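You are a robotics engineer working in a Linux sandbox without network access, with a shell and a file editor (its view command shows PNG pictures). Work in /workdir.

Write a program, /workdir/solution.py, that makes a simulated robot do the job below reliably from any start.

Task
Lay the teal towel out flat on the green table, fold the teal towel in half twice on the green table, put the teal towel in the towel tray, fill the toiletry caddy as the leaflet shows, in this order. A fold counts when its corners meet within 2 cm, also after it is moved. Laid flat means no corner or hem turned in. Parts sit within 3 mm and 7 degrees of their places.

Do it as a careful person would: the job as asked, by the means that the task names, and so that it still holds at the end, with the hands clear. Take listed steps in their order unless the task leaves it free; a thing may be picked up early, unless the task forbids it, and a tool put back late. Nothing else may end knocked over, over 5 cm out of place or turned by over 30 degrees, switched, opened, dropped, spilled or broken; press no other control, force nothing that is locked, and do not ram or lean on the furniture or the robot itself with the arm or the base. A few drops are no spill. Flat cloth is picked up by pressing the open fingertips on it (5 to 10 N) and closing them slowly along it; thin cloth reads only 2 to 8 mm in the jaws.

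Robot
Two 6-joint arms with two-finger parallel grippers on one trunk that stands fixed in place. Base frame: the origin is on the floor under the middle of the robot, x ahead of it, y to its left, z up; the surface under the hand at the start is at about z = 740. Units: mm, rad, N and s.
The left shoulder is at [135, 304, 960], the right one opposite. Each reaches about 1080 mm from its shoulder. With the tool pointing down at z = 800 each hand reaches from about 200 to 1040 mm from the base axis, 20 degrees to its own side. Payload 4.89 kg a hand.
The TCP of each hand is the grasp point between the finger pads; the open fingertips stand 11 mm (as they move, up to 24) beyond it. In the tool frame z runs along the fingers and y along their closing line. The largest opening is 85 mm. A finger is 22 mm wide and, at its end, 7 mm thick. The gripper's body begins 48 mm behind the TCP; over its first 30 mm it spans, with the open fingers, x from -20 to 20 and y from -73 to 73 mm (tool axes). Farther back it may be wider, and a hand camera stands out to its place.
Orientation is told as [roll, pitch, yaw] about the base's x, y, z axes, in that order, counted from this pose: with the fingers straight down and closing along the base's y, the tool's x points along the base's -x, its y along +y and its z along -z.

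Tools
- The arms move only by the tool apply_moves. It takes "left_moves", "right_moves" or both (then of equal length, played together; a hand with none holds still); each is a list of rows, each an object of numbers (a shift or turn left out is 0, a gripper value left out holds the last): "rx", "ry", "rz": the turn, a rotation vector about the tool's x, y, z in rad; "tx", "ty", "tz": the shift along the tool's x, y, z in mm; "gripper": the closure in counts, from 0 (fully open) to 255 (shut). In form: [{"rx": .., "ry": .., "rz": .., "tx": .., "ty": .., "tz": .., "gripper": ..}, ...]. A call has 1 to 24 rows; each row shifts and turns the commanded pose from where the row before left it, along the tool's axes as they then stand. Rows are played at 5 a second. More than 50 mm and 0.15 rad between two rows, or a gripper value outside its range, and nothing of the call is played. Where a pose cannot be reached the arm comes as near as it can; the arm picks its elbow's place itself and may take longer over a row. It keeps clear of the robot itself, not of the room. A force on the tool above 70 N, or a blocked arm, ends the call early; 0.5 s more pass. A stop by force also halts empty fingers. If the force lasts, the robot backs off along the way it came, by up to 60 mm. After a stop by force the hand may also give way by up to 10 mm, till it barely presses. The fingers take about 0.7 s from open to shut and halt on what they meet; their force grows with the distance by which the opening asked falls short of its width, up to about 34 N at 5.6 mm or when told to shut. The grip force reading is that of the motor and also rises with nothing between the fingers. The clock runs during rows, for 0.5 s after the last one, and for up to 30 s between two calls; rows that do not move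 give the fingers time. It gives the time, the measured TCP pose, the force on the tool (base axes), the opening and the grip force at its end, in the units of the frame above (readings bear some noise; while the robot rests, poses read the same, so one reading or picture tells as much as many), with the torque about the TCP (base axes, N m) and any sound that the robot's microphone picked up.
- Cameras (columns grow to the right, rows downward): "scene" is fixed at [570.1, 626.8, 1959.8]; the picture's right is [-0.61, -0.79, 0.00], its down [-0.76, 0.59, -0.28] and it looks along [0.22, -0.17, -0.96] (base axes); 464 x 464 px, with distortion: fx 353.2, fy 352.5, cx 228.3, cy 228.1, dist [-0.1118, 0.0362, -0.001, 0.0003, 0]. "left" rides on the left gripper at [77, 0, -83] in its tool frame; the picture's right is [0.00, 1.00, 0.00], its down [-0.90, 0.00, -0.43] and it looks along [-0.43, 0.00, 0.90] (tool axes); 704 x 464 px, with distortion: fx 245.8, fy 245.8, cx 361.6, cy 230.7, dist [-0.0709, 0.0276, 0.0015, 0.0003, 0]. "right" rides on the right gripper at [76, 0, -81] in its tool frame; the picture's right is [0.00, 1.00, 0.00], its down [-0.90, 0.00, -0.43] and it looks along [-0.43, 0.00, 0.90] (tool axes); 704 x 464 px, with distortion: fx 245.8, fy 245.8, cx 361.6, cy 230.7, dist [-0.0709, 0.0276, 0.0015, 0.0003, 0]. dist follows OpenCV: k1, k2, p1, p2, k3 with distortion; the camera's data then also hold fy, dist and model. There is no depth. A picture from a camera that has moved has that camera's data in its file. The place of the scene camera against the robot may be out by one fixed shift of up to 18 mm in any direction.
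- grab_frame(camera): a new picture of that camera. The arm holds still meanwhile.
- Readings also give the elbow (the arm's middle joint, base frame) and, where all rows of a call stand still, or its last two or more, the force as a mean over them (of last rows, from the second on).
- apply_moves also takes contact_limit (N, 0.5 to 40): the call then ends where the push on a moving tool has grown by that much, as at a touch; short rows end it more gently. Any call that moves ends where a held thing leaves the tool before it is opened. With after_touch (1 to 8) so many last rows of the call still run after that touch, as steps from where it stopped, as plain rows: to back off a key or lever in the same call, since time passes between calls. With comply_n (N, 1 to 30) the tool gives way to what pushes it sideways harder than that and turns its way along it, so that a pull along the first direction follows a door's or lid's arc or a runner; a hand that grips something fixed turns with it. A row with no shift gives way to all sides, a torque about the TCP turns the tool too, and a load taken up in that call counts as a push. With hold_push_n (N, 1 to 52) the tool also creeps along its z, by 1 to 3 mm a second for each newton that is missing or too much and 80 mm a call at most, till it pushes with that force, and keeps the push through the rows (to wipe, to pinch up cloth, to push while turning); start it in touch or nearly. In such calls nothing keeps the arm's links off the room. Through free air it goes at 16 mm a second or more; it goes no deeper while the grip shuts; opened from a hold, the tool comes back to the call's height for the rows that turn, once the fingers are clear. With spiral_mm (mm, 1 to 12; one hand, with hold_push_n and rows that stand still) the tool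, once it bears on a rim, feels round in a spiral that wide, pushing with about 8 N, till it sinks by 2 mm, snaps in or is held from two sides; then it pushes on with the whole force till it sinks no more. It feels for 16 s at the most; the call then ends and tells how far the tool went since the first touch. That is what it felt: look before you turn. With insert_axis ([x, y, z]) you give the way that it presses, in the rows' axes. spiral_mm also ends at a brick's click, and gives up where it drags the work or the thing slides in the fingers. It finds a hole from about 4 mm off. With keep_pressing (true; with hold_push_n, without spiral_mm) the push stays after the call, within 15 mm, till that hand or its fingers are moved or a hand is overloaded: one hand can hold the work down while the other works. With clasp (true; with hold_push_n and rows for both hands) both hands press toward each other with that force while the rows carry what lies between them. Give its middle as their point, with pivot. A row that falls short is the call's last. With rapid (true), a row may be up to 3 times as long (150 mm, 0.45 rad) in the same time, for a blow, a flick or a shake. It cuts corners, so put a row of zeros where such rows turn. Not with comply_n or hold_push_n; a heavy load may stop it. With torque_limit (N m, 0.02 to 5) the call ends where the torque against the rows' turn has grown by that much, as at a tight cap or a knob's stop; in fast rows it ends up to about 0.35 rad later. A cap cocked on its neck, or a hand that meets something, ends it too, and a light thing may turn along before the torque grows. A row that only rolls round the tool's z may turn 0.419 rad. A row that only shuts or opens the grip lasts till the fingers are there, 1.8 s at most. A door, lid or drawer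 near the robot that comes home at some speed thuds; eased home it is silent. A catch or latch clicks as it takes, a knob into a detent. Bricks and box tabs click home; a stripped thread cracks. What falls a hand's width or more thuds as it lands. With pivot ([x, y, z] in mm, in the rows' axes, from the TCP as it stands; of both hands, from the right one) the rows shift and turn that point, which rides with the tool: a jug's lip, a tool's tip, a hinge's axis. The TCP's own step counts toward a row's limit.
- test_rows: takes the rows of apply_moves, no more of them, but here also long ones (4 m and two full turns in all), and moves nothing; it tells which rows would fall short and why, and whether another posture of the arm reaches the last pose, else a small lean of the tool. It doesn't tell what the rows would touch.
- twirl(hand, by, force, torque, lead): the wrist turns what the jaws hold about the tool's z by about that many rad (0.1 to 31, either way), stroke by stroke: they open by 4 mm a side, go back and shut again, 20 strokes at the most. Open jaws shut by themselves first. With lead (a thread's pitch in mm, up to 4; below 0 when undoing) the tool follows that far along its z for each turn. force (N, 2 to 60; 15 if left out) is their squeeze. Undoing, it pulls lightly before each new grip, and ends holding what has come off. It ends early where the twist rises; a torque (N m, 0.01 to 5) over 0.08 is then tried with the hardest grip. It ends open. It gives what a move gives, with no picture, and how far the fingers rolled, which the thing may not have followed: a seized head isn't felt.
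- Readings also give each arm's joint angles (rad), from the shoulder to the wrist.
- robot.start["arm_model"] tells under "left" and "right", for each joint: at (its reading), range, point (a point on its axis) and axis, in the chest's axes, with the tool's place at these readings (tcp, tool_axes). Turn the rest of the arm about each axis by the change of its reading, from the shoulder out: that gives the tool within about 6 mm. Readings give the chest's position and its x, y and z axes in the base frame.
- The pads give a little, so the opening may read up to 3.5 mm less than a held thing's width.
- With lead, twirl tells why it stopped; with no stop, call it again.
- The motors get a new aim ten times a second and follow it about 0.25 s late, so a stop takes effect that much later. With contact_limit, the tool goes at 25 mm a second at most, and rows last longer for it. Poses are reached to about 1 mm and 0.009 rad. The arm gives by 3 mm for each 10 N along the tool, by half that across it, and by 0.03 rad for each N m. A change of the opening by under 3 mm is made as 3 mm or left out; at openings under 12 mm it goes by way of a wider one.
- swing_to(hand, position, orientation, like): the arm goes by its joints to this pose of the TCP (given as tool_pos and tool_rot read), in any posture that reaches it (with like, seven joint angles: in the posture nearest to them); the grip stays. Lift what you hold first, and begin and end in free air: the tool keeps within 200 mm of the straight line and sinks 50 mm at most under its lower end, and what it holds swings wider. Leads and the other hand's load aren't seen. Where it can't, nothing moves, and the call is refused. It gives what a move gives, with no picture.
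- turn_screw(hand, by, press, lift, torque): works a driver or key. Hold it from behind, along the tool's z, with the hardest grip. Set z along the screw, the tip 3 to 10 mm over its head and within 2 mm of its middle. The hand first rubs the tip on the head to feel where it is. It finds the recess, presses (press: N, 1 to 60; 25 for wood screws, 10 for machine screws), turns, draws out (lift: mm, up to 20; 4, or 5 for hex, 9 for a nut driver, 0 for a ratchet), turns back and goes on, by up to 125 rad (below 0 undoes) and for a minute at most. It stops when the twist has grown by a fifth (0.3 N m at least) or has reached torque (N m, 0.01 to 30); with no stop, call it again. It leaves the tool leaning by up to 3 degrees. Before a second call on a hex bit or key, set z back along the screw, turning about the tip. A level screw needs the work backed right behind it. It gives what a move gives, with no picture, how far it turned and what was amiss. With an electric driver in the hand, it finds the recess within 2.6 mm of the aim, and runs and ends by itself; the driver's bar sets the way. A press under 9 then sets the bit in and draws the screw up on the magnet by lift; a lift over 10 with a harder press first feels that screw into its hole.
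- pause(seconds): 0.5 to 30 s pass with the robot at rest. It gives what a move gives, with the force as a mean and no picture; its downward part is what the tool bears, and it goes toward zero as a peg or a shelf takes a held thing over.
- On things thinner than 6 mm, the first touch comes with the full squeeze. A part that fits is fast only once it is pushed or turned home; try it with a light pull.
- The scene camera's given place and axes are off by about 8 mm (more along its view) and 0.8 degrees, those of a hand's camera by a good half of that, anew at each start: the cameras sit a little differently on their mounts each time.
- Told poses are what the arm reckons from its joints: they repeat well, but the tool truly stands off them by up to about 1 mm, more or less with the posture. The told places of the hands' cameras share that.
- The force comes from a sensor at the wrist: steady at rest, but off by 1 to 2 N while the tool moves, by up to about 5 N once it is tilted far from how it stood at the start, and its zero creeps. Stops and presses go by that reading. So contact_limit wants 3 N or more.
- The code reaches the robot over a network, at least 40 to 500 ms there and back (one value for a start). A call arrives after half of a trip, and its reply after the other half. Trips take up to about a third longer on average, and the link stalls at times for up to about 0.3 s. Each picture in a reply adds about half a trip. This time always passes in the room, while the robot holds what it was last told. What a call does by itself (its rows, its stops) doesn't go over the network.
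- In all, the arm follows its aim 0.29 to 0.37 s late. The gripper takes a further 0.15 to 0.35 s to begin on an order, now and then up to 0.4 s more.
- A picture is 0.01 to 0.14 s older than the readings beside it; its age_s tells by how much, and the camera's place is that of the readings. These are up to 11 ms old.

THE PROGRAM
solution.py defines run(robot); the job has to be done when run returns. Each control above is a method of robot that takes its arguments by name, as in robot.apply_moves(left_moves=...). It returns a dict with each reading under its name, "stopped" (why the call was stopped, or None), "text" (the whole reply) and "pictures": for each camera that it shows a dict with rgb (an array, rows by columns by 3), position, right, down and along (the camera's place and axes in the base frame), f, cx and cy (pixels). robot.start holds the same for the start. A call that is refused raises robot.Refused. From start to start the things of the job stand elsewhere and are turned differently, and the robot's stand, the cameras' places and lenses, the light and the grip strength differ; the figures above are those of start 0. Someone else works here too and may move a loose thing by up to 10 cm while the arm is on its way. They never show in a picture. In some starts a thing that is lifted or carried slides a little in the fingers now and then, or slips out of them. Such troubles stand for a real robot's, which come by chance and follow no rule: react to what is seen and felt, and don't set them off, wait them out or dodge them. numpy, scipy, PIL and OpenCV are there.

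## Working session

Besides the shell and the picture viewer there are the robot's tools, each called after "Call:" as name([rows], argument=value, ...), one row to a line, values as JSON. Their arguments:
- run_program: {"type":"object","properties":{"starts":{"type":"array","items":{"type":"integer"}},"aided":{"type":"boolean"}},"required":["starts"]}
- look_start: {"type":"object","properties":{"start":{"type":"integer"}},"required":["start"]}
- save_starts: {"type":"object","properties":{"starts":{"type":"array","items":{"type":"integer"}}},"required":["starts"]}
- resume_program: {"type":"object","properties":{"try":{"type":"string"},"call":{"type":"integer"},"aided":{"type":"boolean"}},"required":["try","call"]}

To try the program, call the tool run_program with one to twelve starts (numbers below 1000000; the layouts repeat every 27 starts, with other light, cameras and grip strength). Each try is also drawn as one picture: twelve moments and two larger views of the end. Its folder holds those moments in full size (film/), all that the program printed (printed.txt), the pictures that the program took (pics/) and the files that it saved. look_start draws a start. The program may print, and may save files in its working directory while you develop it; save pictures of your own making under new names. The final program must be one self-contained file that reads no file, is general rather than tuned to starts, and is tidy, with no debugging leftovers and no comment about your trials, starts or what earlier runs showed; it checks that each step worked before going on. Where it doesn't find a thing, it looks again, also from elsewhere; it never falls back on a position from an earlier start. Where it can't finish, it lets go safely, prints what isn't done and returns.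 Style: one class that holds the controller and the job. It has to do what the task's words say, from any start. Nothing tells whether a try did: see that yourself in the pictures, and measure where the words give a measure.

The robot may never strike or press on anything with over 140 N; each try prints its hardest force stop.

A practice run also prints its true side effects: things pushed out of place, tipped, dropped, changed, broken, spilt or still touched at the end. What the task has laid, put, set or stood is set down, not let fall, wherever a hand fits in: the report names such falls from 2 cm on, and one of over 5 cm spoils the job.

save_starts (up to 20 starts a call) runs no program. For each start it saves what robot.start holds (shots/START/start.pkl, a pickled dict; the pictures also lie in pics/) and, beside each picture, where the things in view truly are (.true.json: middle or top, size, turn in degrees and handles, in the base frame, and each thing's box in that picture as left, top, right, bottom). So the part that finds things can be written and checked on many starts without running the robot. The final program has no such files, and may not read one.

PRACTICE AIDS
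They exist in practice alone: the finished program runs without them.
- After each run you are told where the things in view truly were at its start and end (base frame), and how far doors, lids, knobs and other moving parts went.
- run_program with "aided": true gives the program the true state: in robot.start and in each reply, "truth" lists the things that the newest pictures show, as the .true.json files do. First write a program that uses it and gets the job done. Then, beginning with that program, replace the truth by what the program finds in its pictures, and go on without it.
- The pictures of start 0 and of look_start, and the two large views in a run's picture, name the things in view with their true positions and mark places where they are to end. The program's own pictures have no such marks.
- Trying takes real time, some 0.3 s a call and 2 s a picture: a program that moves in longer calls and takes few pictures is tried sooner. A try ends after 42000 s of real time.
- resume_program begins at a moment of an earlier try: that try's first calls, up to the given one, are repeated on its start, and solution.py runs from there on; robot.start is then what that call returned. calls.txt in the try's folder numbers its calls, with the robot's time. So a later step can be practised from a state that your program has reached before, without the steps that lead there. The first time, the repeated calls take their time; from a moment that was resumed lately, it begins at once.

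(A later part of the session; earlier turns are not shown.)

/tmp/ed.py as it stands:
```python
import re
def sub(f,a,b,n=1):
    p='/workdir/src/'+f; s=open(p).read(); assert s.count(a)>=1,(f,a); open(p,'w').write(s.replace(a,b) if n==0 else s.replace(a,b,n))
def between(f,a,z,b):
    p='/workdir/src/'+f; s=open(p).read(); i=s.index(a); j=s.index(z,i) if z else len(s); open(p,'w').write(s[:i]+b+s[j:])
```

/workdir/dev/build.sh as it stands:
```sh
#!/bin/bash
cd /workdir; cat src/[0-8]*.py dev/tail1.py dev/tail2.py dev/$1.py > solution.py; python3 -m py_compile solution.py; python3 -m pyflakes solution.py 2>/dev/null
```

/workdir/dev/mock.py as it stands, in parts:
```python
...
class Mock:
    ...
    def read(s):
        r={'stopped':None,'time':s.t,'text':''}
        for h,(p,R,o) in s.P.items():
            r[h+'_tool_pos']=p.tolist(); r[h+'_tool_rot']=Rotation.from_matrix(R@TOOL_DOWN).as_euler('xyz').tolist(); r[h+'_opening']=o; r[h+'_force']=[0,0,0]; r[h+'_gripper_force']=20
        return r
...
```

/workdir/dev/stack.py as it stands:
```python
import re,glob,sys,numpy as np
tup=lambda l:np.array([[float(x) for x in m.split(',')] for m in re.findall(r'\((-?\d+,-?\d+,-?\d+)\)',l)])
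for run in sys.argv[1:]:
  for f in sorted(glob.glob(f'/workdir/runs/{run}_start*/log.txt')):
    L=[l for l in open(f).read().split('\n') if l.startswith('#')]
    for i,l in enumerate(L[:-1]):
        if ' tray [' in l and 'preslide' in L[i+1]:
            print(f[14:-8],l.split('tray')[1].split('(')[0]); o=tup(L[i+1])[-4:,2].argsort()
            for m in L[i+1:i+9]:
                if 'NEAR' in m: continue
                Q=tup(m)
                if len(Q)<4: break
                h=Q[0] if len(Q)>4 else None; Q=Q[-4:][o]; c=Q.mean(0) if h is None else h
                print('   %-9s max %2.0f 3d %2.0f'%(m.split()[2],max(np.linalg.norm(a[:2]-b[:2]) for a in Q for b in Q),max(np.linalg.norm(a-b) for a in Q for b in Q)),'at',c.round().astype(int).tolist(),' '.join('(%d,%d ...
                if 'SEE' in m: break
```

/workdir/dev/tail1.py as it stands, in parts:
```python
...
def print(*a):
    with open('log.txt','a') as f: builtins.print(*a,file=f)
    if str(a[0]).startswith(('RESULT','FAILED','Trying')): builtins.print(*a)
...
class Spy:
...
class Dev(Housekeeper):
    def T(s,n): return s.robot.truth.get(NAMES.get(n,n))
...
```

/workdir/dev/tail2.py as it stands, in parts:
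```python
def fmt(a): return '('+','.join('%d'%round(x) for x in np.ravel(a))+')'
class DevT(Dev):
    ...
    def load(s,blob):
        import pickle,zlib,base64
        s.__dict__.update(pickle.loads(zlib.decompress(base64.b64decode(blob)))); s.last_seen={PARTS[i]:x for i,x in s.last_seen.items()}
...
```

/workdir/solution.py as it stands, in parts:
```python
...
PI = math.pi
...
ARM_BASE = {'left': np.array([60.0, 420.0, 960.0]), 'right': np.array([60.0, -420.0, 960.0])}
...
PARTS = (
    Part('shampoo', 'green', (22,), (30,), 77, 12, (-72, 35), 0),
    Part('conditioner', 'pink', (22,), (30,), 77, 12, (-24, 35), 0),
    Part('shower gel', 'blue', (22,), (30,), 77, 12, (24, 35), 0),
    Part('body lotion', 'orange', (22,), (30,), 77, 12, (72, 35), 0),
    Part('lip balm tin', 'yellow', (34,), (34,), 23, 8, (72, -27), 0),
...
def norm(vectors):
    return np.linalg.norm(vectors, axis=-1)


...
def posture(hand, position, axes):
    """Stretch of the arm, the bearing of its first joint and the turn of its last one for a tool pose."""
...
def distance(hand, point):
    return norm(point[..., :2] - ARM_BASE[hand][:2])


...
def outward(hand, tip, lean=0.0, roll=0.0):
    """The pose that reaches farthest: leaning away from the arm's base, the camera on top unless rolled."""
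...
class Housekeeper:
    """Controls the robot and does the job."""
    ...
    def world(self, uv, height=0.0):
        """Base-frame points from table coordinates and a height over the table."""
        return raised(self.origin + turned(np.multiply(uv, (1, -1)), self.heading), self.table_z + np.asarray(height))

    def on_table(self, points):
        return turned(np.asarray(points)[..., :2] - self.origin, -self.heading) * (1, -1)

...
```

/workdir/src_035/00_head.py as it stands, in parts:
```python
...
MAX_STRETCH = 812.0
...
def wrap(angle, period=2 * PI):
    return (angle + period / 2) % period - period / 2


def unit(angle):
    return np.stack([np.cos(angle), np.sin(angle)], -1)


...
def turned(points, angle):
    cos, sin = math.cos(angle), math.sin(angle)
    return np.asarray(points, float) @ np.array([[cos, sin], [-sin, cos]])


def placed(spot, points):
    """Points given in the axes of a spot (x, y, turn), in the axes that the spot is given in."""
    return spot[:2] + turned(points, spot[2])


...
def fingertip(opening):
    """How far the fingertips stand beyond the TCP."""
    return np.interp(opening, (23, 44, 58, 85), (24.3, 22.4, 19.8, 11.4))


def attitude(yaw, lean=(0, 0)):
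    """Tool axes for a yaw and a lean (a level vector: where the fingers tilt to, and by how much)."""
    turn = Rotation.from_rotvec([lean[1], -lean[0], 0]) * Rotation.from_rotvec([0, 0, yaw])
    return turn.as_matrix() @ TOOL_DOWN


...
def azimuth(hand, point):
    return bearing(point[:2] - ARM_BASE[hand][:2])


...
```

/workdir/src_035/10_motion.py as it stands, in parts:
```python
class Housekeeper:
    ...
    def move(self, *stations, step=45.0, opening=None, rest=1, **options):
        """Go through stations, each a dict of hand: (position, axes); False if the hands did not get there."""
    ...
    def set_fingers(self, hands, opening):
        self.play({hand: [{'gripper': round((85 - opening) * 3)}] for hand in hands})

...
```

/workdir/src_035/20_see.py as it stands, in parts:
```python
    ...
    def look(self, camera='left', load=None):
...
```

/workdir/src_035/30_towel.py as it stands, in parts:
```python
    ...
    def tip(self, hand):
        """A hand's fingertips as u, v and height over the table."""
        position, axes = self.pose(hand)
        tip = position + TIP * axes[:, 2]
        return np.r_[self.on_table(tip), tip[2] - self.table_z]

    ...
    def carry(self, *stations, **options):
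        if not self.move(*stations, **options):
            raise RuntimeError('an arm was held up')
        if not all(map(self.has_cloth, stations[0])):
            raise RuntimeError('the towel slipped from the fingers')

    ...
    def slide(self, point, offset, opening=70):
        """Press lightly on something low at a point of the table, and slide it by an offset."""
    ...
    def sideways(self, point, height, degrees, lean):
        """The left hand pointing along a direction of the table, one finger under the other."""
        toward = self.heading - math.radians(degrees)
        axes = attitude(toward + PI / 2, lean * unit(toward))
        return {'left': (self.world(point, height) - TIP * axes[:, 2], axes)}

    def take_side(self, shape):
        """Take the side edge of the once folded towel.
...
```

```bash
cd /workdir; for e in 16 17 18 19; do echo "--- e$e"; grep -v "^$" dev/e$e.py | cut -c1-190 | head -24; done; python3 dev/stack.py 023 024 027 028 029 030 031 032 2>/dev/null | awk '/^0/{printf "\n%s ",$1} /max/{printf "%s:%s ",substr($1,1,3),$3}'; echo; for r in 028 033 034; do d=$(ls -d runs/${r}_*); tail -1 $d/calls.txt | cut -c1-80; stat -c '%w | %y' $d/solution.py $d/calls.txt; done
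```

```text
--- e16
def project(pic,P):
    d=np.asarray(P,float)-pic['position']; z=d@pic['along']; x=d@pic['right']/z; y=d@pic['down']/z
    k1,k2,p1,p2,k3=pic['dist']; r2=x*x+y*y; g=1+k1*r2+k2*r2*r2+k3*r2**3
    xd=x*g+2*p1*x*y+p2*(r2+2*x*x); yd=y*g+p1*(r2+2*y*y)+2*p2*x*y
    out=np.stack([pic['cx']+pic['f']*xd,pic['cy']+pic['fy']*yd],-1); out[(z<=1)|(r2>4)]=-1e4; return out
def span(b,pic,u,z0,z1):
    im=cv2.GaussianBlur(pic['rgb'].astype(np.float32),(0,0),0.8)+4; t=np.log(im[...,2]/im[...,0]); v=np.arange(-430,50,0.5); out=[]
    for z,k in ((z0,0),(z1,-1)):
        q=project(pic,np.array([b.W(u,x,z) for x in v])).astype(np.float32)
        m=cv2.remap(t,q[None,:,0],q[None,:,1],cv2.INTER_LINEAR)[0]>0.42
        out.append(v[m][k] if m.any() else np.nan)
    return out
def Rq(b,u,v,z,back=0.0,t=0):
    hd=b.az('right',u,v)+0.08
    return b.tip('right',u,v,z,hd+math.pi+back,tmin=t,toward=hd,lim=813)
def Lq(b,u,v,z,back=0.0,t=0): return b.tip('left',u,v,z,math.pi/4+math.pi+back,tmin=t,toward=math.pi/4+back-math.pi/2)
def run(robot):
    b=Base(robot); b.tell()
    w=153; ur=-150; ell=270; S=145; lt=112; zend=36
    pair=lambda l,r,z:dict(left=Lq(b,*l,741+z),right=Rq(b,*r,741+z,0,.2))
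    both=lambda v,z:pair((ur+w,v),(ur,v),z)
    b.both([both(-450,ell+25)],hold=3); b.both([both(-450,ell-50),both(-370,ell-60),both(-300,ell-80),both(-160,115)],step=22); b.tell('half')
    k=b.uv(2)+[0,4]; tl,tr=k+[-17,0],k+[-17-w,0]
    at=lambda x,z:pair(tl+[0,S-x],tr+[0,S-x],z); k=12
--- e17
def project(pic,P):
    d=np.asarray(P,float)-pic['position']; z=d@pic['along']; x=d@pic['right']/z; y=d@pic['down']/z
    k1,k2,p1,p2,k3=pic['dist']; r2=x*x+y*y; g=1+k1*r2+k2*r2*r2+k3*r2**3
    xd=x*g+2*p1*x*y+p2*(r2+2*x*x); yd=y*g+p1*(r2+2*y*y)+2*p2*x*y
    out=np.stack([pic['cx']+pic['f']*xd,pic['cy']+pic['fy']*yd],-1); out[(z<=1)|(r2>4)]=-1e4; return out
def span(b,pic,u,z0,z1):
    im=cv2.GaussianBlur(pic['rgb'].astype(np.float32),(0,0),0.8)+4; t=np.log(im[...,2]/im[...,0]); v=np.arange(-430,50,0.5); out=[]
    for z,k in ((z0,0),(z1,-1)):
        q=project(pic,np.array([b.W(u,x,z) for x in v])).astype(np.float32)
        m=cv2.remap(t,q[None,:,0],q[None,:,1],cv2.INTER_LINEAR)[0]>0.42
        out.append(v[m][k] if m.any() else np.nan)
    return out
def Rq(b,u,v,z,back=0.0,t=0):
    hd=b.az('right',u,v)+0.08
    return b.tip('right',u,v,z,hd+math.pi+back,tmin=t,toward=hd,lim=813)
def Lq(b,u,v,z,back=0.0,t=0): return b.tip('left',u,v,z,math.pi/4+math.pi+back,tmin=t,toward=math.pi/4+back-math.pi/2)
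def run(robot):
    b=Base(robot); b.tell()
    def H(u,v,z,hd,t):
        a=math.pi/4-hd; R=attitude(a+math.pi/2,t*unit(a)); return b.W(u,v,z)-23*R[:,2],R
    def hull():
        t=b.truth['teal towel']; print('   hull',[b.T(np.array(p)).round().tolist() for p in t['corners']],b.T(np.array(t['centre'])).round())
    k=np.mean([b.uv(i) for i in range(4)],0); hd=math.radians(90); e=unit(hd); tip=np.array([k[0]-92,-419])
    b.go(left=[H(*(tip-60*e),880,hd,1.1),H(*(tip-75*e),753,hd,1.1)],grip=0)
--- e18
def run(robot):
    b=Base(robot); b.tell()
    def H(u,v,z,hd,t,lim=814):
        a=math.pi/4-hd; R=attitude(a+math.pi/2,t*unit(a)); p=b.W(u,v,z)-23*R[:,2]
        st=posture('left',p,R)
        if st[0]>lim: print('   stretch',round(u),round(v),z,np.round(st,2))
        return p,R
    def hull():
        t=b.truth['teal towel']; print('   hull',[b.T(np.array(p)).round().tolist() for p in t['corners']],b.T(np.array(t['centre'])).round())
    k=np.mean([b.uv(i) for i in range(4)],0); hd=math.radians(142); e=unit(hd); tip=np.array([k[0]-38,-428])
    b.go(left=[H(*(tip-60*e),880,hd,1.05),H(*(tip-80*e),753,hd,1.05)],grip=0)
    b.go(left=H(*tip,751,hd,1.05),step=15); b.look('left','at')
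    b.fingers(['left'],0); b.show('left'); b.look('left','clamped')
    b.go(left=[H(*(tip+15*e),810,hd,1.05),H(*(tip+70*e),900,hd,1.1),H(*(tip+90*e),985,hd,1.2)],step=20,hold=4); b.show('left'); b.look('left','lifted'); b.pic('right'); hull()
    tr=b.T(np.array(b.truth['towel tray inside']['top']))[:2]; tau=math.radians(5); print(tr)
    hd=tau+math.radians(47); e=unit(hd); ex,ey=unit(tau),unit(tau+math.pi/2)
    tip=tr+(-114+16)*ex+(-144+20)*ey+45*e; print('tip',tip)
    h0=tau+math.radians(34)
    b.go(left=H(*(tip+140*e),975,h0,1.25),step=30,hold=4); b.look('left','over tray'); b.pic('right'); hull()
    b.go(left=[H(*(tip+140*e),915,h0,1.25)],step=10); b.look('left','touch'); hull()
    b.go(left=[H(*(tip+85*e),860,hd,1.15)],step=10); b.look('left','half down'); b.pic('right'); hull()
    b.go(left=[H(*(tip+35*e),805,hd,1.05),H(*tip,786,hd,1.0)],step=10); b.look('left','down'); b.show('left'); hull()
    b.fingers(['left'],28); b.tell('open')
    b.go(left=[H(*(tip-55*e),795,hd,1.0),H(*(tip-70*e),880,hd,.8)],step=12); b.tell('out')
--- e19
def run(robot):
    b=Base(robot)
    bd=b.truth['toiletries board']['centre']; c=np.array(bd[:2])
    def view(h,aim,yaw,lean=(0,0),H=260):
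        R=attitude(yaw,lean); look=R@np.array([-0.2,0,0.98]); cam=np.r_[aim,749]-look*H
        p=cam-R@np.array([77,0,-83]); st=posture(h,p,R)
        if st[0]>812: print('far',st)
        b.go(**{h:(p,R)},hold=2); b.pic(h)
    b.go(right=(np.array([330,-350,1080.]),None),hold=0)
    a=azim('left',c)
    view('left',c,a+math.pi/2,H=300)
    view('left',c,a+2.7)
    view('left',c,a,lean=0.5*unit(a))
    view('left',c,a-math.pi/2)
    view('left',c,a-math.pi/2,lean=0.5*unit(a-math.pi/2))
    view('left',c,a+math.pi/2,lean=0.5*unit(a+math.pi/2))
    k=np.array(b.truth['toiletry caddy']['centre'][:2])
    view('left',k,a+math.pi/2,H=190)
    view('left',k,a+2.7,H=190,lean=0.2*unit(a))
    view('left',c+75*-b.V,a+2.7,H=210)
    view('left',c+75*-b.V,a,H=210)
    b.pic('scene')

030_start12 pre:16 sli:9 car:25 car:111 car:98 SEE:106 
030_start22 pre:13 sli:14 car:26 car:27 car:25 SEE:12 
030_start5 pre:15 sli:17 car:45 car:44 car:36 SEE:17 
032_start13 pre:34 sli:23 car:36 car:36 car:33 
032_start15 pre:26 sli:26 car:17 car:19 car:17 SEE:26 
032_start16 pre:15 sli:16 car:26 car:26 car:26 SEE:22 
032_start20 pre:16 sli:15 car:34 car:36 car:35 SEE:20 
032_start9 pre:23 sli:23 car:34 car:33 car:31 SEE:21 
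27 46.0 s apply_moves
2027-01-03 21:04:46.746189352 +0000 | 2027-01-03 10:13:37.152374396 +0000
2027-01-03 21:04:46.742189352 +0000 | 1970-01-01 00:00:00.000000000 +0000
61 128.0 s apply_moves
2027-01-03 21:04:55.862189737 +0000 | 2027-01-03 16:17:07.369368366 +0000
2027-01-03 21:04:55.862189737 +0000 | 1970-01-01 00:00:00.000000000 +0000
422 152.6 s test_rows
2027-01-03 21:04:55.862189737 +0000 | 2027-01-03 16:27:57.105847328 +0000
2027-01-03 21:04:55.862189737 +0000 | 1970-01-01 00:00:00.000000000 +0000
```

```bash
cd /workdir; cut -c1-200 dev/r5.py | head -12; sed -n 178,190p runs/035_start20/calls.txt | cut -c1-80; for s in 15 26 21; do grep "^#.*fold2" runs/035_start$s/log.txt | head -1; done; for s in 0 1 12 22; do echo $s; grep -B2 -A0 "only one layer" runs/035_start$s/log.txt | cut -c1-150 | grep -v "^--" | head -6; done; grep -h "side inset" runs/035*/log.txt | cut -c1-130
```

```text
def run(robot):
    k=DevT(Spy(robot)); k.load('eJxrYJn6iZUBDGqnaPSw5uaX5pVMATFZclLTSqb0iOWV5hZU6sUn5xel6uWW5pRkJhYVJVZO6eGJL0pNzs8rLikqTS6ZMnlKDytY5ZQe9rwUiJLJU7wZWqc4MyZNaZ8SNEXDm9GbrXVKBnsPa0pJZUEqSAtTmsWUzg6ILHMP
    P=builtins.print
    p0,R0=k.pose('left'); tip=p0+TIP*R0[:,2]; yaw=coordinates('left',p0,R0)[3]
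    def rows(poses):
        at=k.pose('right'); out=[]
        for p,R in poses:
            a,b=coordinates('right',*at),coordinates('right',*within_reach('right',p,R))
            for x in np.linspace(a,b,5)[1:]:
                n=x[:3],attitude(x[3],x[4:]); c=np.r_[(n[0]-at[0])@at[1],Rotation.from_matrix(at[1].T@n[1]).as_rotvec()]; at=n
                out.append(dict(zip(('tx','ty','tz','rx','ry','rz'),c.tolist())))
        return out
178 463.0 s apply_moves
179 464.6 s apply_moves
180 468.3 s apply_moves
181 472.5 s apply_moves
182 472.7 s grab_frame
183 475.0 s apply_moves
184 475.1 s grab_frame
185 477.8 s apply_moves
186 477.9 s grab_frame
187 479.8 s apply_moves
188 479.9 s grab_frame
189 485.9 s apply_moves
190 488.9 s apply_moves
#257 t714 fold2 v1 False box(164,212) t714 (76,68,22) (72,65,17) (57,34,8) (68,50,4) open 0.28 top 34
#203 t535 fold2 v2 True box(152,210) t535 (24,36,10) (27,47,5) (29,53,22) (34,48,14) open 0.28 top 34
0
      found [-190.5  180.6] f7
#179 t487 pinch r(-175,146,6) o3.9 | x-98 l0.31
Trying again: the fingers caught only one layer.
1
    #250 None | left hand out of reach, approached as far as the arm can: row 1 (row 1: the arm would meet the robot's body; short by 12.0 mm and 0.03
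#255 t787 pinch r(-148,149,5) o10.5 | x-89 l0.22
Trying again: the fingers caught only one layer.
    #275 None | left hand out of reach, approached as far as the arm can: row 1 (row 1: the arm would meet the robot's body; short by 13.0 mm and 0.01
#280 t848 pinch r(-155,149,5) o10.9 | x-89 l0.22
Trying again: the fingers caught only one layer.
12
    #331 None | left hand out of reach, approached as far as the arm can: row 1 (row 1: the arm would meet the robot's body; short by 13.0 mm and 0.03
#336 t969 pinch r(-146,148,3) o7.2 | x-89 l0.22
Trying again: the fingers caught only one layer.
    #356 None | left hand out of reach, approached as far as the arm can: row 1 (row 1: the arm would meet the robot's body; short by 13.0 mm and 0.03
#361 t1025 pinch r(-151,146,3) o10.4 | x-89 l0.22
Trying again: the fingers caught only one layer.
22
      found [-178.3  182.8] f5
#507 t1452 pinch r(-163,148,7) o4.1 | x-98 l0.30
Trying again: the fingers caught only one layer.
#204 t546  side inset 0 l(-171,-4,6) o4.8 (101,-16,14) (101,-14,-1) (-195,-16,8) (-189,-27,13) open 0.5 top 23
#166 t476  side inset 0 l(-110,-4,5) o5.2 (-124,-24,12) (-131,-24,9) (161,-10,1) (166,-6,5) open 0.5 top 29
#203 t591  side inset 0 l(-169,-4,6) o5.1 (-193,-21,9) (-182,-23,12) (105,-11,8) (103,-12,2) open 0.5 top 18
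#240 t676  side inset 0 l(-170,-4,6) o4.7 (-188,-26,12) (-188,-16,8) (106,-13,2) (104,-19,7) open 0.49 top 21
#396 t1102  side inset 0 l(-171,-4,6) o4.7 (-186,-25,13) (-191,-20,9) (104,-13,1) (103,-13,12) open 0.48 top 27
#125 t320  side inset 0 l(-114,-4,6) o5.6 (-131,-23,12) (-135,-21,9) (161,-12,1) (159,-15,8) open 0.49 top 24
#125 t313  side inset 0 l(-163,-4,6) o4.9 (-172,-19,10) (-182,-23,11) (114,-13,1) (117,-12,10) open 0.5 top 19
#167 t437  side inset 0 l(-150,-4,6) o4.8 (-166,-21,12) (-171,-22,9) (121,-15,-6) (125,-14,1) open 0.49 top 26
#391 t1133  side inset 0 l(-155,-4,6) o4.8 (122,-16,-7) (120,-19,-3) (-172,-25,12) (-176,-21,9) open 0.49 top 24
#532 t1510  side inset 0 l(-159,-3,7) o4.8 (117,-18,0) (114,-15,-7) (-181,-17,9) (-175,-23,13) open 0.48 top 23
#186 t501  side inset 0 l(-185,-4,6) o4.7 (92,-13,0) (90,-15,5) (-201,-27,13) (-205,-18,8) open 0.5 top 24grep: runs/035_start21/log.txt: No such file or directory
```

```bash
cd /workdir; grep -n "def " src/40_caddy.py; sed -n '/def get_bearings/,$p' src/40_caddy.py; sed -n '/def gap_to_others/,/^$/p' src/40_caddy.py
```

```text
4:    def find_part(self, views, part, centre, half, in_caddy=False):
33:    def part_area(views, part, points, lying):
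44:    def place_of(self, part):
47:    def survey(self, attempt=0):
59:    def rise(self, height=150):
64:    def circle(self, xy, count, height=150):
75:    def inspect(self, part):
92:    def label_facing(part, pose, views):
108:    def gap_to_others(self, part, points, height):
117:    def free_place(self, part):
123:    def choose_yaws(self, part, pose, facing):
138:    def settle(self, point, axes, drop):
146:    def take(self, part, pose, yaw):
159:    def holds(self, width):
162:    def release(self, width):
166:    def seat(self, part, axes, drop, offset):
173:        def short():
183:    def nudge(self, part, pose):
188:        def merit(offset):
197:    def put_in(self, part, attempt):
229:    def set_down(self, xy, axes, over_foot):
235:    def stand_up(self, part, pose, views):
261:    def find_seated(self, part, views):
269:    def face_label(self, part):
286:    def misplaced(self):
293:    def do_caddy(self):
313:    def get_bearings(self):
321:    def clear_away(self):
331:    def work(self):
    def get_bearings(self):
        self.board = self.table_patch(self.find_table(), -1)
        self.calibrate('right')
        self.park('right')
        self.calibrate('left')
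        self.find_edge()
        self.survey()

    def clear_away(self):
        """Set down what the hands still hold and take them back."""
        if self.heading is not None and any(map(self.has_cloth, HANDS)):
            self.put_down()
        elif self.reading['left_gripper_force'] > 5 and self.opening('left') < 62:
            self.shift(['left'], (self.table_z - self.pose('left')[0][2]) * UP, step=5, contact_limit=4)
            self.release(self.opening('left'))
        for hand in HANDS:
            self.park(hand)

    def work(self):
        steps = [('finding the table and the caddy', self.get_bearings),
                 ('laying out, folding and putting away the towel', self.do_towel),
                 ('filling the caddy', self.do_caddy)]
        try:
            while steps:
                steps[0][1]()
                steps.pop(0)
        except (RuntimeError, ValueError, self.robot.Refused) as failure:
            print(f'Stopped: {failure}. Not done:', '; '.join(name for name, _ in steps))
        self.clear_away()
    def gap_to_others(self, part, points, height):
        """The least gap between points and the things other than a part that reach over a height."""
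        gaps = [outside(turned(points - at[:2], -at[3]), (90, 30) if lying else other.foot or other.top).min()
                for other, (at, lying) in self.last_seen.items() if other is not part and at[2] + 15 * lying > height]
        gaps += [norm(points - self.place_of(other)).min() - other.top[0] / 2 for other in self.seated]
        if self.caddy[2] > height:
            gaps.append(outside(turned(points - self.caddy[:2], -self.caddy[3]), CADDY_SIZE).min())
        return min(gaps + [200])
```

```bash
cd /workdir; grep -h "meet the robot" runs/03[25]*/log.txt | cut -c1-260 | sort | uniq -c | sort -rn | head -5; grep -l "meet the robot" runs/03[25]*/log.txt;  sed -n '/^#24[0-9]/,/^#255/p' runs/035_start1/log.txt | cut -c1-250 | head; sed -n 246,256p runs/035_start1/calls.txt; grep -n "fold2" runs/035_start15/log.txt | cut -c1-80;  python3 - <<'E'
import pickle,numpy as np
s=pickle.load(open('/workdir/shots/1/start.pkl','rb'))
for j in (s['arm_model']['left']['joints'] if 'joints' in s['arm_model']['left'] else s['arm_model']['left'].items()): print(j)
E
```

```text
      1     #381 None | left hand out of reach, approached as far as the arm can: row 1 (row 1: the arm would meet the robot's body; short by 13.0 mm and 0.035 rad)
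      1     #380 None | left hand out of reach, approached as far as the arm can: row 10 (row 10: the arm would meet the robot's body; short by 13.0 mm and 0.035 rad)
      1     #356 None | left hand out of reach, approached as far as the arm can: row 1 (row 1: the arm would meet the robot's body; short by 13.0 mm and 0.035 rad)
      1     #355 None | left hand out of reach, approached as far as the arm can: row 10 (row 10: the arm would meet the robot's body; short by 12.0 mm and 0.035 rad)
      1     #331 None | left hand out of reach, approached as far as the arm can: row 1 (row 1: the arm would meet the robot's body; short by 13.0 mm and 0.035 rad)
runs/035_start1/log.txt
runs/035_start12/log.txt
#244 t760  slid (-173,-20,-5) (-171,-21,1) (119,-30,-9) (124,-15,-23) open 0.49 top 21
#248 t766 NEAR (-167,180) (-173,-20,-5) (-171,-21,1) (119,-30,-9) (124,-15,-23) open 0.49 top 21
      found [-160.6  182.7] f5
    #249 None | left hand out of reach, approached as far as the arm can: row 10 (row 10: the arm would meet the robot's body; short by 12.0 mm and 0.035 rad)
    #250 None | left hand out of reach, approached as far as the arm can: row 1 (row 1: the arm would meet the robot's body; short by 12.0 mm and 0.035 rad)
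#255 t787 pinch r(-148,149,5) o10.5 | x-89 l0.22
246 764.4 s grab_frame
247 766.6 s apply_moves
248 767.1 s grab_frame
249 770.6 s apply_moves
250 771.9 s apply_moves
251 774.4 s apply_moves
252 778.7 s apply_moves
253 780.8 s apply_moves
254 783.7 s apply_moves
255 787.4 s apply_moves
256 789.3 s apply_moves
127:#257 t714 fold2 v1 False box(164,212) t714 (76,68,22) (72,65,17) (57,34,8) (
128:RESULT fold2 v1 False box(164,212) t714 max 38 (-11,-16,4) (4,15,13) (8,18,1
131:#261 t719 fold2 v1 False box(166,212) t719 (76,68,22) (72,65,17) (57,34,8) (
132:RESULT fold2 v1 False box(166,212) t719 max 38 (-11,-16,4) (4,15,13) (8,18,1
213:#413 t1139 fold2 v0 True box(152,207) t1139 (36,51,23) (34,43,19) (30,37,11)
214:RESULT fold2 v0 True box(152,207) t1139 max 15 (-4,-11,8) (1,-5,16) (3,3,20)
225:#439 t1201 fold2 v0 True box(157,204) t1201 (287,104,27) (275,100,25) (263,1
226:RESULT fold2 v0 True box(157,204) t1201 max 25 (-10,3,7) (3,-4,16) (15,-1,18
('at', [-0.10699, 0.32236, 0.0, 1.4097, 1.73137, 1.57045, -0.10734])
('range', [[-2.96706, 2.96706], [-1.65806, 1.95477], [0.0, 0.0], [0.03491, 2.86234], [-1.15192, 4.76475], [-2.96706, 2.96706], [-3.05433, 3.05433]])
('point', [[60.0, 420.0, 0.0], [74.7, 282.8, 0.0], [74.7, 282.8, 0.0], [194.7, 427.4, 403.1], [579.4, 468.7, 340.1], [592.9, 342.4, 340.1], [692.3, 353.1, 240.0]])
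('axis', [[0.0, 0.0, -1.0], [-0.1068, 0.9943, 0.0], [0.0, 0.0, 0.0], [-0.1068, 0.9943, 0.0], [0.1068, -0.9943, 0.0], [0.9943, 0.1068, -0.0008], [0.0008, 0.0004, 1.0]])
('slides', [False, False, False, False, False, False, False])
('tcp', [692.1, 353.0, 98.0])
('tool_axes', [[-1.0, 0.0005, 0.0008], [0.0005, 1.0, -0.0004], [-0.0008, -0.0004, -1.0]])
```

```bash
cd /workdir; for d in runs/029_* runs/03[0125]_*; do awk -v d=${d#runs/} '/found \[/{f=$0} /pinch r\(.*x-(8|9|10)[0-9] l/ && !/ l\(/ {gsub(/ +/," ",f); printf "\n%s %s %s %s %s %s|", d,$4,$5,$7,$8,f; p=1} p&&/RESULT fold2/{print $0; p=0} p&&/Trying/{printf "%s", $0; p=0}' $d/log.txt; done | grep -v "^$" | sed 's/RESULT fold2//; s/found//' | cut -c1-170
```

```text
032_start12 r(-127,138,3) o10.8 x-90 l0.22   [-140.3 171. ] f5| False box(205,275) t589 max 206 (174,72,0) (160,84,3) (-9,168,6)
032_start12 r(-125,148,4) o9.2 x-89 l0.22   [-139.3 180.8] f5|
032_start13 r(-201,151,30) o40.3 x-98 l0.22   [-213. 183.9] f5|
032_start13 r(-203,151,30) o40.3 x-98 l0.22   [-213. 184.2] f4|
032_start13 r(-201,151,30) o40.3 x-98 l0.22   [-213. 183.7] f5|
032_start13 r(-201,151,28) o40.3 x-98 l0.22   [-213. 183.4] f6|
032_start13 r(-198,149,6) o7.7 x-98 l0.22   [-213.1 182.8] f6| True box(160,212) t644 max 33 (13,-8,7) (13,14,16) (-1,22,24)
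032_start15 r(-190,144,4) o10.5 x-86 l0.22   [-204.5 177.5] f4| True box(150,219) t354 max 26 (-13,-18,1) (-18,-13,14) (-22,-13,20)
032_start16 r(-117,150,5) o8.4 x-86 l0.22   [-131.4 183. ] f5| True box(149,208) t407 max 16 (-2,-9,5) (-3,3,14) (-10,4,23)
032_start18 r(-193,152,29) o40.5 x-98 l0.22   [-205.5 184. ] f3|
032_start18 r(-193,152,29) o40.8 x-98 l0.22   [-205.5 184.3] f4|
032_start18 r(-193,150,29) o39.7 x-98 l0.22   [-205.5 183. ] f3|
032_start18 r(-195,150,30) o39.7 x-98 l0.22   [-207.1 182.8] f5|
032_start18 r(-194,150,29) o39.7 x-98 l0.22   [-205.5 182.6] f4|
032_start18 r(-194,150,29) o39.7 x-98 l0.22   [-205.9 183. ] f3|
032_start18 r(-195,150,29) o39.7 x-98 l0.22   [-206.9 182.9] f3|
032_start20 r(-162,147,5) o8.8 x-86 l0.22   [-176.7 180.4] f4| True box(152,211) t472 max 15 (-1,-13,4) (-8,-9,9) (-10,-1,22)
032_start22 r(-186,151,31) o40.1 x-98 l0.22   [-201.9 181.9] f5|
032_start22 r(-188,147,28) o40.1 x-98 l0.22   [-202.2 178.4] f5|
032_start22 r(-188,146,28) o40.1 x-98 l0.22   [-202.6 177.2] f6|
032_start22 r(-188,145,28) o40.1 x-98 l0.22   [-202.5 176.4] f4|
032_start22 r(-187,145,28) o40.1 x-98 l0.22   [-203.6 176. ] f5|
032_start22 r(-187,145,28) o40.1 x-98 l0.22   [-203.3 176.4] f4|
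032_start7 r(-205,151,33) o40.9 x-98 l0.22   [-217.5 184. ] f4|
032_start7 r(-204,151,33) o39.5 x-98 l0.22   [-217.3 183.9] f5|
032_start7 r(-205,151,33) o39.5 x-98 l0.22   [-217.5 183.7] f4|
032_start9 r(-178,150,6) o10.7 x-92 l0.22   [-193.5 182.9] f3| True box(149,215) t353 max 23 (6,-8,5) (-6,-3,18) (-14,3,22)
035_start0 r(-175,146,6) o3.9 x-98 l0.31   [-190.5 180.6] f7|Trying again: the fingers caught only one layer.
035_start0 r(-180,148,5) o6.4 x-97 l0.30   [-194. 182.5] f6| v1 False box(163,210) t582 max 33 (2,12,13) (-13,-16,14) (2,13,19)
035_start1 r(-148,149,5) o10.5 x-89 l0.22   [-160.6 182.7] f5|Trying again: the fingers caught only one layer.
035_start1 r(-155,149,5) o10.9 x-89 l0.22   [-168. 181.5] f6|Trying again: the fingers caught only one layer.
035_start1 r(-159,145,5) o10.9 x-90 l0.22   [-172.5 178.2] f5|Trying again: the fingers caught only one layer.
035_start12 r(-118,149,3) o8.0 x-89 l0.22   [-131.3 182.6] f4| v0 False box(147,217) t513 max 18 (13,-1,6) (13,1,15) (13,13,23)
035_start12 r(-146,148,3) o7.2 x-89 l0.22   [-159. 181.5] f6|Trying again: the fingers caught only one layer.
035_start12 r(-151,146,3) o10.4 x-89 l0.22   [-164.1 179.2] f5|Trying again: the fingers caught only one layer.
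035_start12 r(-158,143,4) o10.4 x-89 l0.22   [-171.3 175.8] f7|Trying again: the fingers caught only one layer.
035_start13 r(-182,147,7) o5.1 x-98 l0.30   [-197.1 181.6] f7| v0 False box(151,214) t637 max 13 (3,-10,6) (9,-4,14) (1,3,23)
035_start15 r(-177,150,4) o10.5 x-86 l0.22   [-189.8 183.1] f4| v1 False box(164,212) t714 max 38 (-11,-16,4) (4,15,13) (8,18,18)
035_start15 r(-177,151,4) o9.4 x-86 l0.22   [-191.4 183.7] f6| v0 True box(152,207) t1139 max 15 (-4,-11,8) (1,-5,16) (3,3,20)
035_start16 r(-122,151,4) o11.2 x-86 l0.22   [-136.3 183.2] f4| v2 True box(148,209) t357 max 11 (-1,-11,10) (2,-5,15) (2,-1,21)
035_start18 r(-172,149,7) o5.9 x-98 l0.30   [-186. 183.4] f5| v0 False box(150,217) t351 max 26 (23,-4,6) (25,6,14) (11,16,21)
035_start20 r(-153,151,5) o10.5 x-85 l0.22   [-165.8 184. ] f5| v1 True box(153,213) t475 max 13 (2,-12,6) (4,-12,14) (-1,-4,22)
035_start22 r(-161,148,4) o7.2 x-98 l0.30   [-174.8 181.1] f5|Trying again: an arm was held up.
035_start22 r(-163,148,7) o4.1 x-98 l0.30   [-178.3 182.8] f5|Trying again: the fingers caught only one layer.
035_start22 r(-164,147,4) o6.5 x-98 l0.30   [-177.3 182.1] f5|Trying again: an arm was held up.
035_start26 r(-195,147,5) o7.3 x-98 l0.30   [-209.3 180.8] f6| v2 True box(152,210) t535 max 17 (-2,-11,5) (8,1,9) (2,6,17)
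```

```bash
cd /workdir; cat > /tmp/k.py <<'E'
import glob,pickle,zlib
src=''.join(open(f).read() for f in sorted(glob.glob('/workdir/src/[0-8]*.py')))
exec(src)
np.set_printoptions(precision=2,suppress=True,linewidth=200)
class R0: start={}
def K(run):
    k=Housekeeper(R0); k.__dict__.update(pickle.loads(zlib.decompress(open(f'/workdir/runs/{run}/state.bin','rb').read()))); k.last_seen={PARTS[i]:x for i,x in k.last_seen.items()}; return k
E
python3 - <<'E'
exec(open('/tmp/k.py').read())
for s in (26,22,20):
    k=K(f'035_start{s}'); print(s,k.on_table(ARM_BASE['right']))
    for u in range(-220,-140,15):
        t=k.world((u,147),6); p=outward('right',t,.22,PI/2-.1); p0=outward('right',t,0,PI/2-.1)
        print('  ',u,round(distance('right',t)),round(norm(p[1][:2,2]),2),round(norm(p0[1][:2,2]),2),np.array(posture('right',*p)),'tilt of closing',round(p[1][2,1],2))
E
grep -n "PI / 2 - .1" runs/035_start26/solution.py
```

```text
26 [-1177.37   305.22]
   -220 970 0.22 0.2 [805.28   0.8   -1.44] tilt of closing 0.22
   -205 985 0.26 0.26 [810.56   0.8   -1.45] tilt of closing 0.26
   -190 1000 0.31 0.31 [811.6    0.79  -1.45] tilt of closing 0.31
   -175 1015 0.39 0.39 [809.2    0.79  -1.45] tilt of closing 0.39
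   -160 1030 0.46 0.46 [808.36   0.78  -1.46] tilt of closing 0.46
   -145 1044 0.53 0.53 [809.26   0.78  -1.47] tilt of closing 0.53
22 [-1146.15   304.4 ]
   -220 939 0.22 0.08 [773.99   0.8   -1.44] tilt of closing 0.22
   -205 954 0.22 0.14 [788.94   0.8   -1.44] tilt of closing 0.22
   -190 969 0.22 0.2 [803.9    0.8   -1.44] tilt of closing 0.22
   -175 984 0.26 0.26 [809.2    0.79  -1.45] tilt of closing 0.26
   -160 999 0.31 0.31 [810.24   0.79  -1.45] tilt of closing 0.31
   -145 1013 0.39 0.39 [807.85   0.79  -1.45] tilt of closing 0.39
20 [-1043.49   101.94]
   -220 825 0.22 0.0 [657.78   0.55  -1.42] tilt of closing 0.22
   -205 840 0.22 0.0 [672.98   0.56  -1.42] tilt of closing 0.22
   -190 855 0.22 0.0 [688.18   0.56  -1.42] tilt of closing 0.22
   -175 870 0.22 0.0 [703.36   0.57  -1.43] tilt of closing 0.22
   -160 885 0.22 0.0 [718.54   0.57  -1.43] tilt of closing 0.22
   -145 900 0.22 0.0 [733.71   0.57  -1.43] tilt of closing 0.22
1003:        self.pinch({'right': outward('right', self.world(placed(spot, (12, -33)), 6), .22, PI / 2 - .1)}, 40)
1385:        axes = attitude(toward + PI, (PI / 2 - .15) * unit(toward))
```

```bash
cd /workdir; python3 - <<'E'
exec(open('/tmp/ed.py').read())
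f='/workdir/src/30_towel.py'
between(f,'    def sideways(','    def take_side(','''    def sideways(self, point, height, degrees, lean, opening=0):
        """The left hand pointing along a direction of the table, one finger under the other, the lower one's tip at a point."""
        toward = self.heading - math.radians(degrees)
        axes = attitude(toward + PI / 2, lean * unit(toward))
        return {'left': (self.world(point, height) - axes @ (0, -math.copysign(opening / 2, axes[2, 1]), fingertip(opening)), axes)}

    def clamp(self, point, degrees, lean):
        """Clamp cloth that overhangs the table. The lower finger comes from below and stays still, so as not to rub it."""
        back = point - 55 * unit(math.radians(degrees))
        self.move(self.sideways(back, 110, degrees, .9, 85), self.sideways(back, -36, degrees, lean, 85), opening=85, rest=0)
        self.move(self.sideways(point, -36, degrees, lean, 85), self.sideways(point, -3, degrees, lean, 85), step=15)
        for opening in (68, 48, 28, 0):
            self.move(self.sideways(point, 0, degrees, lean, max(opening, 10)), opening=opening)

''')
E
grep -n "def take_side" -B3 src/30_towel.py | head; cat > dev/mkx.py <<'E'
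import sys,base64
# usage: mkx.py RUN body.py 'params'
blob=base64.b64encode(open(f'/workdir/runs/{sys.argv[1]}/state.bin','rb').read()).decode()
open('/workdir/dev/rx.py','w').write(f'BLOB="{blob}"\nRUN="{sys.argv[1]}"\nP=dict({sys.argv[3] if len(sys.argv)>3 else ""})\n'+open(f'/workdir/dev/{sys.argv[2]}.py').read())
import os; os.system('bash /workdir/dev/build.sh rx')
E
cat > dev/x1.py <<'E'
def run(robot):
    s=DevT(Spy(robot)); s.load(BLOB); g=P.get; out=builtins.print
    s.look('scene')
    def Q():
        K=np.array(s.T('teal towel')['own_corners']); return np.c_[s.on_table(K),K[:,2]-740]
    order=Q()[:,2].argsort()
    def show(tag,rot=0):
        s.look('scene') if g('pics',0) else None
        q=Q()[order]; d=turned(q[1:,:2]-q[0,:2],math.radians(rot))
        out('%-7s'%tag,'max %2.0f'%max(norm(a[:2]-b[:2]) for a in q for b in q),' '.join(fmt(x) for x in d),'z',fmt(q[:,2]),'tip->bottom',fmt(turned(q[0,:2]-s.tip('left')[:2],math.radians(rot))),'o%.1f'%s.opening('left'))
    t=s.T('towel tray inside'); tray=np.r_[s.on_table(np.array(t['top'])),math.radians(wrap(math.degrees(s.heading)-t['yaw'],180))]
    show('pre')
    corner=np.array([Q()[:,0].max()+1,Q()[:,1].min()])
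    s.slide(corner+g('press',(-95,65)),(0,-g('over',38)-corner[1]))
    show('slid')
    D=g('deg',142); lean=g('lean',1.2)
    point=np.array([Q()[:,0].max()+1-g('side',32),-2.5-11*abs(math.cos(math.radians(D)))])
    s.clamp(point,D,lean); show('clamp')
    def held(ahead,height,lean): return s.sideways(point+ahead*unit(math.radians(142)),height,D,lean)
    s.carry(held(5,40,lean),held(25,90,lean),held(65,165,1.2),held(80,245,1.2),step=20); show('lifted')
    degrees=math.degrees(tray[2])+50
    aside=np.clip(degrees-math.degrees(s.heading-azimuth('left',s.world(tray[:2]))),-15,15)
    rl=g('rlean',.95)
    def held(ahead,height,far=1.0,opening=0):
        point=placed(tray,(-84,-112))+(g('depth',45)+ahead)*unit(math.radians(degrees))
        return s.sideways(point,height,degrees+D-142-far*aside,rl+(1.2-rl)*far,opening)
    run=next(run for run in range(260,-260,-5) if posture('left',*held(run,215)['left'])[0]<MAX_STRETCH)
    pace=g('pace',48); up=g('up',8); end=g('end',48)
    s.carry(held(run-2*pace,235+up),held(run-2*pace,228+up),step=30,rest=6)
    s.carry(held(run-pace,228+up),held(run,224+up),held(run-5,195+up),*(held(part*run,height,far) for part,height,far in((.78,172+up,.9),(.55,150+up,.8),(.38,124,.6),(.22,98,.4),(.1,72,.2),(0,end,0))),step=49,rest=2)
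    show('down',142-degrees)
    s.set_fingers(['left'],g('ropen',44)); show('opened',142-degrees)
    s.move(held(-60,end+g('rise',28),0),held(-75,150,0),step=12); s.look('scene'); show('end',142-degrees)
    t=s.T('teal towel'); out('run',run,'hull',' '.join(fmt(turned(s.on_table(np.array(c))-tray[:2],-tray[2])) for c in t['corners']),'top',t['top_z']-740)
E
python3 dev/mkx.py 035_start20 x1
```

```text
428-        axes = attitude(toward + PI / 2, lean * unit(toward))
429-        return {'left': (self.world(point, height) - TIP * axes[:, 2], axes)}
430-
431:    def take_side(self, shape):
Traceback (most recent call last):
  File "<stdin>", line 3, in <module>
  File "<string>", line 5, in between
FileNotFoundError: [Errno 2] No such file or directory: '/workdir/src//workdir/src/30_towel.py'
```

Call:
resume_program(try="035_start20", call=188, aided=true)

```text
start 20: the program crashed; ended at 498 s after 7 calls; force stops 0; side effects: none; picture: runs/036_start20/film.png
truly, at the start (base frame, mm): teal towel middle [887.0, 243.0, 764.0], its own corners [[1000.0, 244.0, 743.0], [863.0, 190.0, 742.0], [845.0, 120.0, 750.0], [903.0, 384.0, 761.0]], 26% lying open; green table top [1029.0, 103.0, 740.0], turned -135.0 degrees; towel tray inside top [1095.0, 436.0, 746.0], turned -113.0 degrees; toiletry caddy middle [721.0, -70.0, 759.0], turned -137.0 degrees; shampoo bottle middle [703.0, 64.0, 787.0], turned -137.0 degrees; conditioner bottle middle [588.0, -44.0, 787.0], turned -137.0 degrees; shower gel bottle middle [416.0, 26.0, 755.0], turned 132.0 degrees; body lotion bottle middle [523.0, -12.0, 787.0], turned -132.0 degrees; soap dish middle [655.0, 115.0, 759.0], turned -137.0 degrees; lavender soap middle [669.0, 18.0, 758.0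], turned -62.0 degrees; cotton bud pot middle [598.0, 61.0, 774.0], turned -137.0 degrees; pot lid middle [550.0, 112.0, 757.0], turned -137.0 degrees; lip balm tin middle [518.0, 63.0, 760.0], turned -165.0 degrees; toiletries board middle [647.0, 9.0, 744.0], turned -137.0 degrees
truly, at the end (base frame, mm): teal towel middle [727.0, 330.0, 751.0], its own corners [[736.0, 447.0, 760.0], [733.0, 455.0, 747.0], [732.0, 452.0, 738.0], [740.0, 442.0, 737.0]], 28% lying open; green table top [1029.0, 103.0, 740.0], turned -135.0 degrees; towel tray inside top [1099.0, 437.0, 746.0], turned -113.0 degrees; toiletry caddy middle [721.0, -70.0, 759.0], turned -137.0 degrees; shampoo bottle middle [703.0, 64.0, 787.0], turned -137.0 degrees; conditioner bottle middle [588.0, -44.0, 787.0], turned -137.0 degrees; shower gel bottle middle [416.0, 26.0, 755.0], turned 132.0 degrees; body lotion bottle middle [523.0, -12.0, 787.0], turned -132.0 degrees; soap dish middle [655.0, 115.0, 759.0], turned -137.0 degrees; lavender soap middle [669.0, 18.0, 758.0], turned -62.0 degrees; cotton bud pot middle [598.0, 61.0, 774.0], turned -137.0 degrees; pot lid middle [550.0, 112.0, 757.0], turned -137.0 degrees; lip balm tin middle [518.0, 63.0, 760.0], turned -165.0 degrees; toiletries board middle [647.0, 9.0, 744.0], turned -137.0 degrees; towel tray middle [1099.0, 437.0, 754.0], turned -113.0 degrees
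pre     max 13 (2,-12) (4,-12) (-1,-4) z (4,10,18,26) tip->bottom (-160,-22) o84.7
slid    max 15 (1,-13) (4,-14) (1,-6) z (-3,-2,7,20) tip->bottom (91,-49) o70.0
Traceback (most recent call last):
  File "solution.py", line 1635, in run
    s.clamp(point,D,lean); show('clamp')
    ^^^^^^^
AttributeError: 'DevT' object has no attribute 'clamp'
```

```bash
cd /workdir; python3 - <<'E'
exec(open('/tmp/ed.py').read())
f='30_towel.py'
between(f,'    def sideways(','    def take_side(','''    def sideways(self, point, height, degrees, lean, opening=0):
        """The left hand pointing along a direction of the table, one finger under the other, the lower one's tip at a point."""
        toward = self.heading - math.radians(degrees)
        axes = attitude(toward + PI / 2, lean * unit(toward))
        return {'left': (self.world(point, height) - axes @ (0, -math.copysign(opening / 2, axes[2, 1]), fingertip(opening)), axes)}

    def clamp(self, point, degrees, lean):
        """Clamp cloth that overhangs the table. The lower finger comes from below and stays still, so as not to rub it."""
        back = point - 55 * unit(math.radians(degrees))
        self.move(self.sideways(back, 110, degrees, .9, 85), self.sideways(back, -36, degrees, lean, 85), opening=85, rest=0)
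        self.move(self.sideways(point, -36, degrees, lean, 85), self.sideways(point, -3, degrees, lean, 85), step=15)
        for opening in (68, 48, 28, 0):
            self.move(self.sideways(point, 0, degrees, lean, max(opening, 10)), opening=opening)

''')
E
grep -n "def take_side" -B3 src/30_towel.py | head; python3 dev/mkx.py 035_start20 x1
```

```text
436-        for opening in (68, 48, 28, 0):
437-            self.move(self.sideways(point, 0, degrees, lean, max(opening, 10)), opening=opening)
438-
439:    def take_side(self, shape):
```

Call:
resume_program(try="035_start20", call=188, aided=true)

```text
start 20: the program ran to its end; ended at 532 s after 20 calls; force stops 0; side effects: none; picture: runs/037_start20/film.png
truly, at the start (base frame, mm): teal towel middle [887.0, 243.0, 764.0], its own corners [[1000.0, 244.0, 743.0], [863.0, 190.0, 742.0], [845.0, 120.0, 750.0], [903.0, 384.0, 761.0]], 26% lying open; green table top [1029.0, 103.0, 740.0], turned -135.0 degrees; towel tray inside top [1095.0, 436.0, 746.0], turned -113.0 degrees; toiletry caddy middle [721.0, -70.0, 759.0], turned -137.0 degrees; shampoo bottle middle [703.0, 64.0, 787.0], turned -137.0 degrees; conditioner bottle middle [588.0, -44.0, 787.0], turned -137.0 degrees; shower gel bottle middle [416.0, 26.0, 755.0], turned 132.0 degrees; body lotion bottle middle [523.0, -12.0, 787.0], turned -132.0 degrees; soap dish middle [655.0, 115.0, 759.0], turned -137.0 degrees; lavender soap middle [669.0, 18.0, 758.0], turned -62.0 degrees; cotton bud pot middle [598.0, 61.0, 774.0], turned -137.0 degrees; pot lid middle [550.0, 112.0, 757.0], turned -137.0 degrees; lip balm tin middle [518.0, 63.0, 760.0], turned -165.0 degrees; toiletries board middle [647.0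, 9.0, 744.0], turned -137.0 degrees
truly, at the end (base frame, mm): teal towel middle [1074.0, 448.0, 762.0], its own corners [[970.0, 405.0, 770.0], [963.0, 398.0, 762.0], [971.0, 382.0, 754.0], [977.0, 395.0, 749.0]], 25% lying open; green table top [1029.0, 103.0, 740.0], turned -135.0 degrees; towel tray inside top [1099.0, 437.0, 746.0], turned -113.0 degrees; toiletry caddy middle [721.0, -70.0, 759.0], turned -137.0 degrees; shampoo bottle middle [703.0, 64.0, 787.0], turned -137.0 degrees; conditioner bottle middle [588.0, -44.0, 787.0], turned -137.0 degrees; shower gel bottle middle [416.0, 26.0, 755.0], turned 132.0 degrees; body lotion bottle middle [523.0, -12.0, 787.0], turned -132.0 degrees; soap dish middle [655.0, 115.0, 759.0], turned -137.0 degrees; lavender soap middle [669.0, 18.0, 758.0], turned -62.0 degrees; cotton bud pot middle [598.0, 61.0, 774.0], turned -137.0 degrees; pot lid middle [550.0, 112.0, 757.0], turned -137.0 degrees; lip balm tin middle [518.0, 63.0, 760.0], turned -165.0 degrees; towel tray middle [1099.0, 437.0, 754.0], turned -113.0 degrees
pre     max 13 (2,-12) (4,-12) (-1,-4) z (4,10,18,26) tip->bottom (-160,-22) o84.7
slid    max 14 (1,-13) (5,-13) (1,-6) z (-4,-2,7,20) tip->bottom (90,-50) o70.0
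clamp   max 15 (1,-14) (6,-14) (4,-7) z (12,17,22,23) tip->bottom (25,-12) o9.9
lifted  max 15 (1,-14) (6,-14) (4,-6) z (250,255,260,261) tip->bottom (25,-13) o9.5
down    max 13 (1,-13) (4,-9) (4,-1) z (60,68,71,72) tip->bottom (22,-12) o9.5
opened  max 17 (4,-9) (9,-1) (4,8) z (47,58,66,69) tip->bottom (28,-16) o44.5
end     max 23 (1,-14) (14,-2) (10,7) z (9,14,22,30) tip->bottom (-40,16) o44.5
run 165 hull (-59,68) (78,72) (42,-134) (-101,-96) top 50.0
```

```bash
cd /workdir; ls runs/037_start20/film; python3 -c "
import cv2,glob
for f in sorted(glob.glob('runs/037_start20/film/*'))[:1]: print(cv2.imread(f).shape)
print(cv2.imread('runs/037_start20/film.png').shape)"
```

```text
00_480s.png
01_480s.png
02_480s.png
03_480s.png
04_480s.png
05_506s.png
06_506s.png
07_532s.png
08_532s.png
09_532s.png
10_532s.png
11_532s.png
(400, 640, 3)
(1000, 1280, 3)
```

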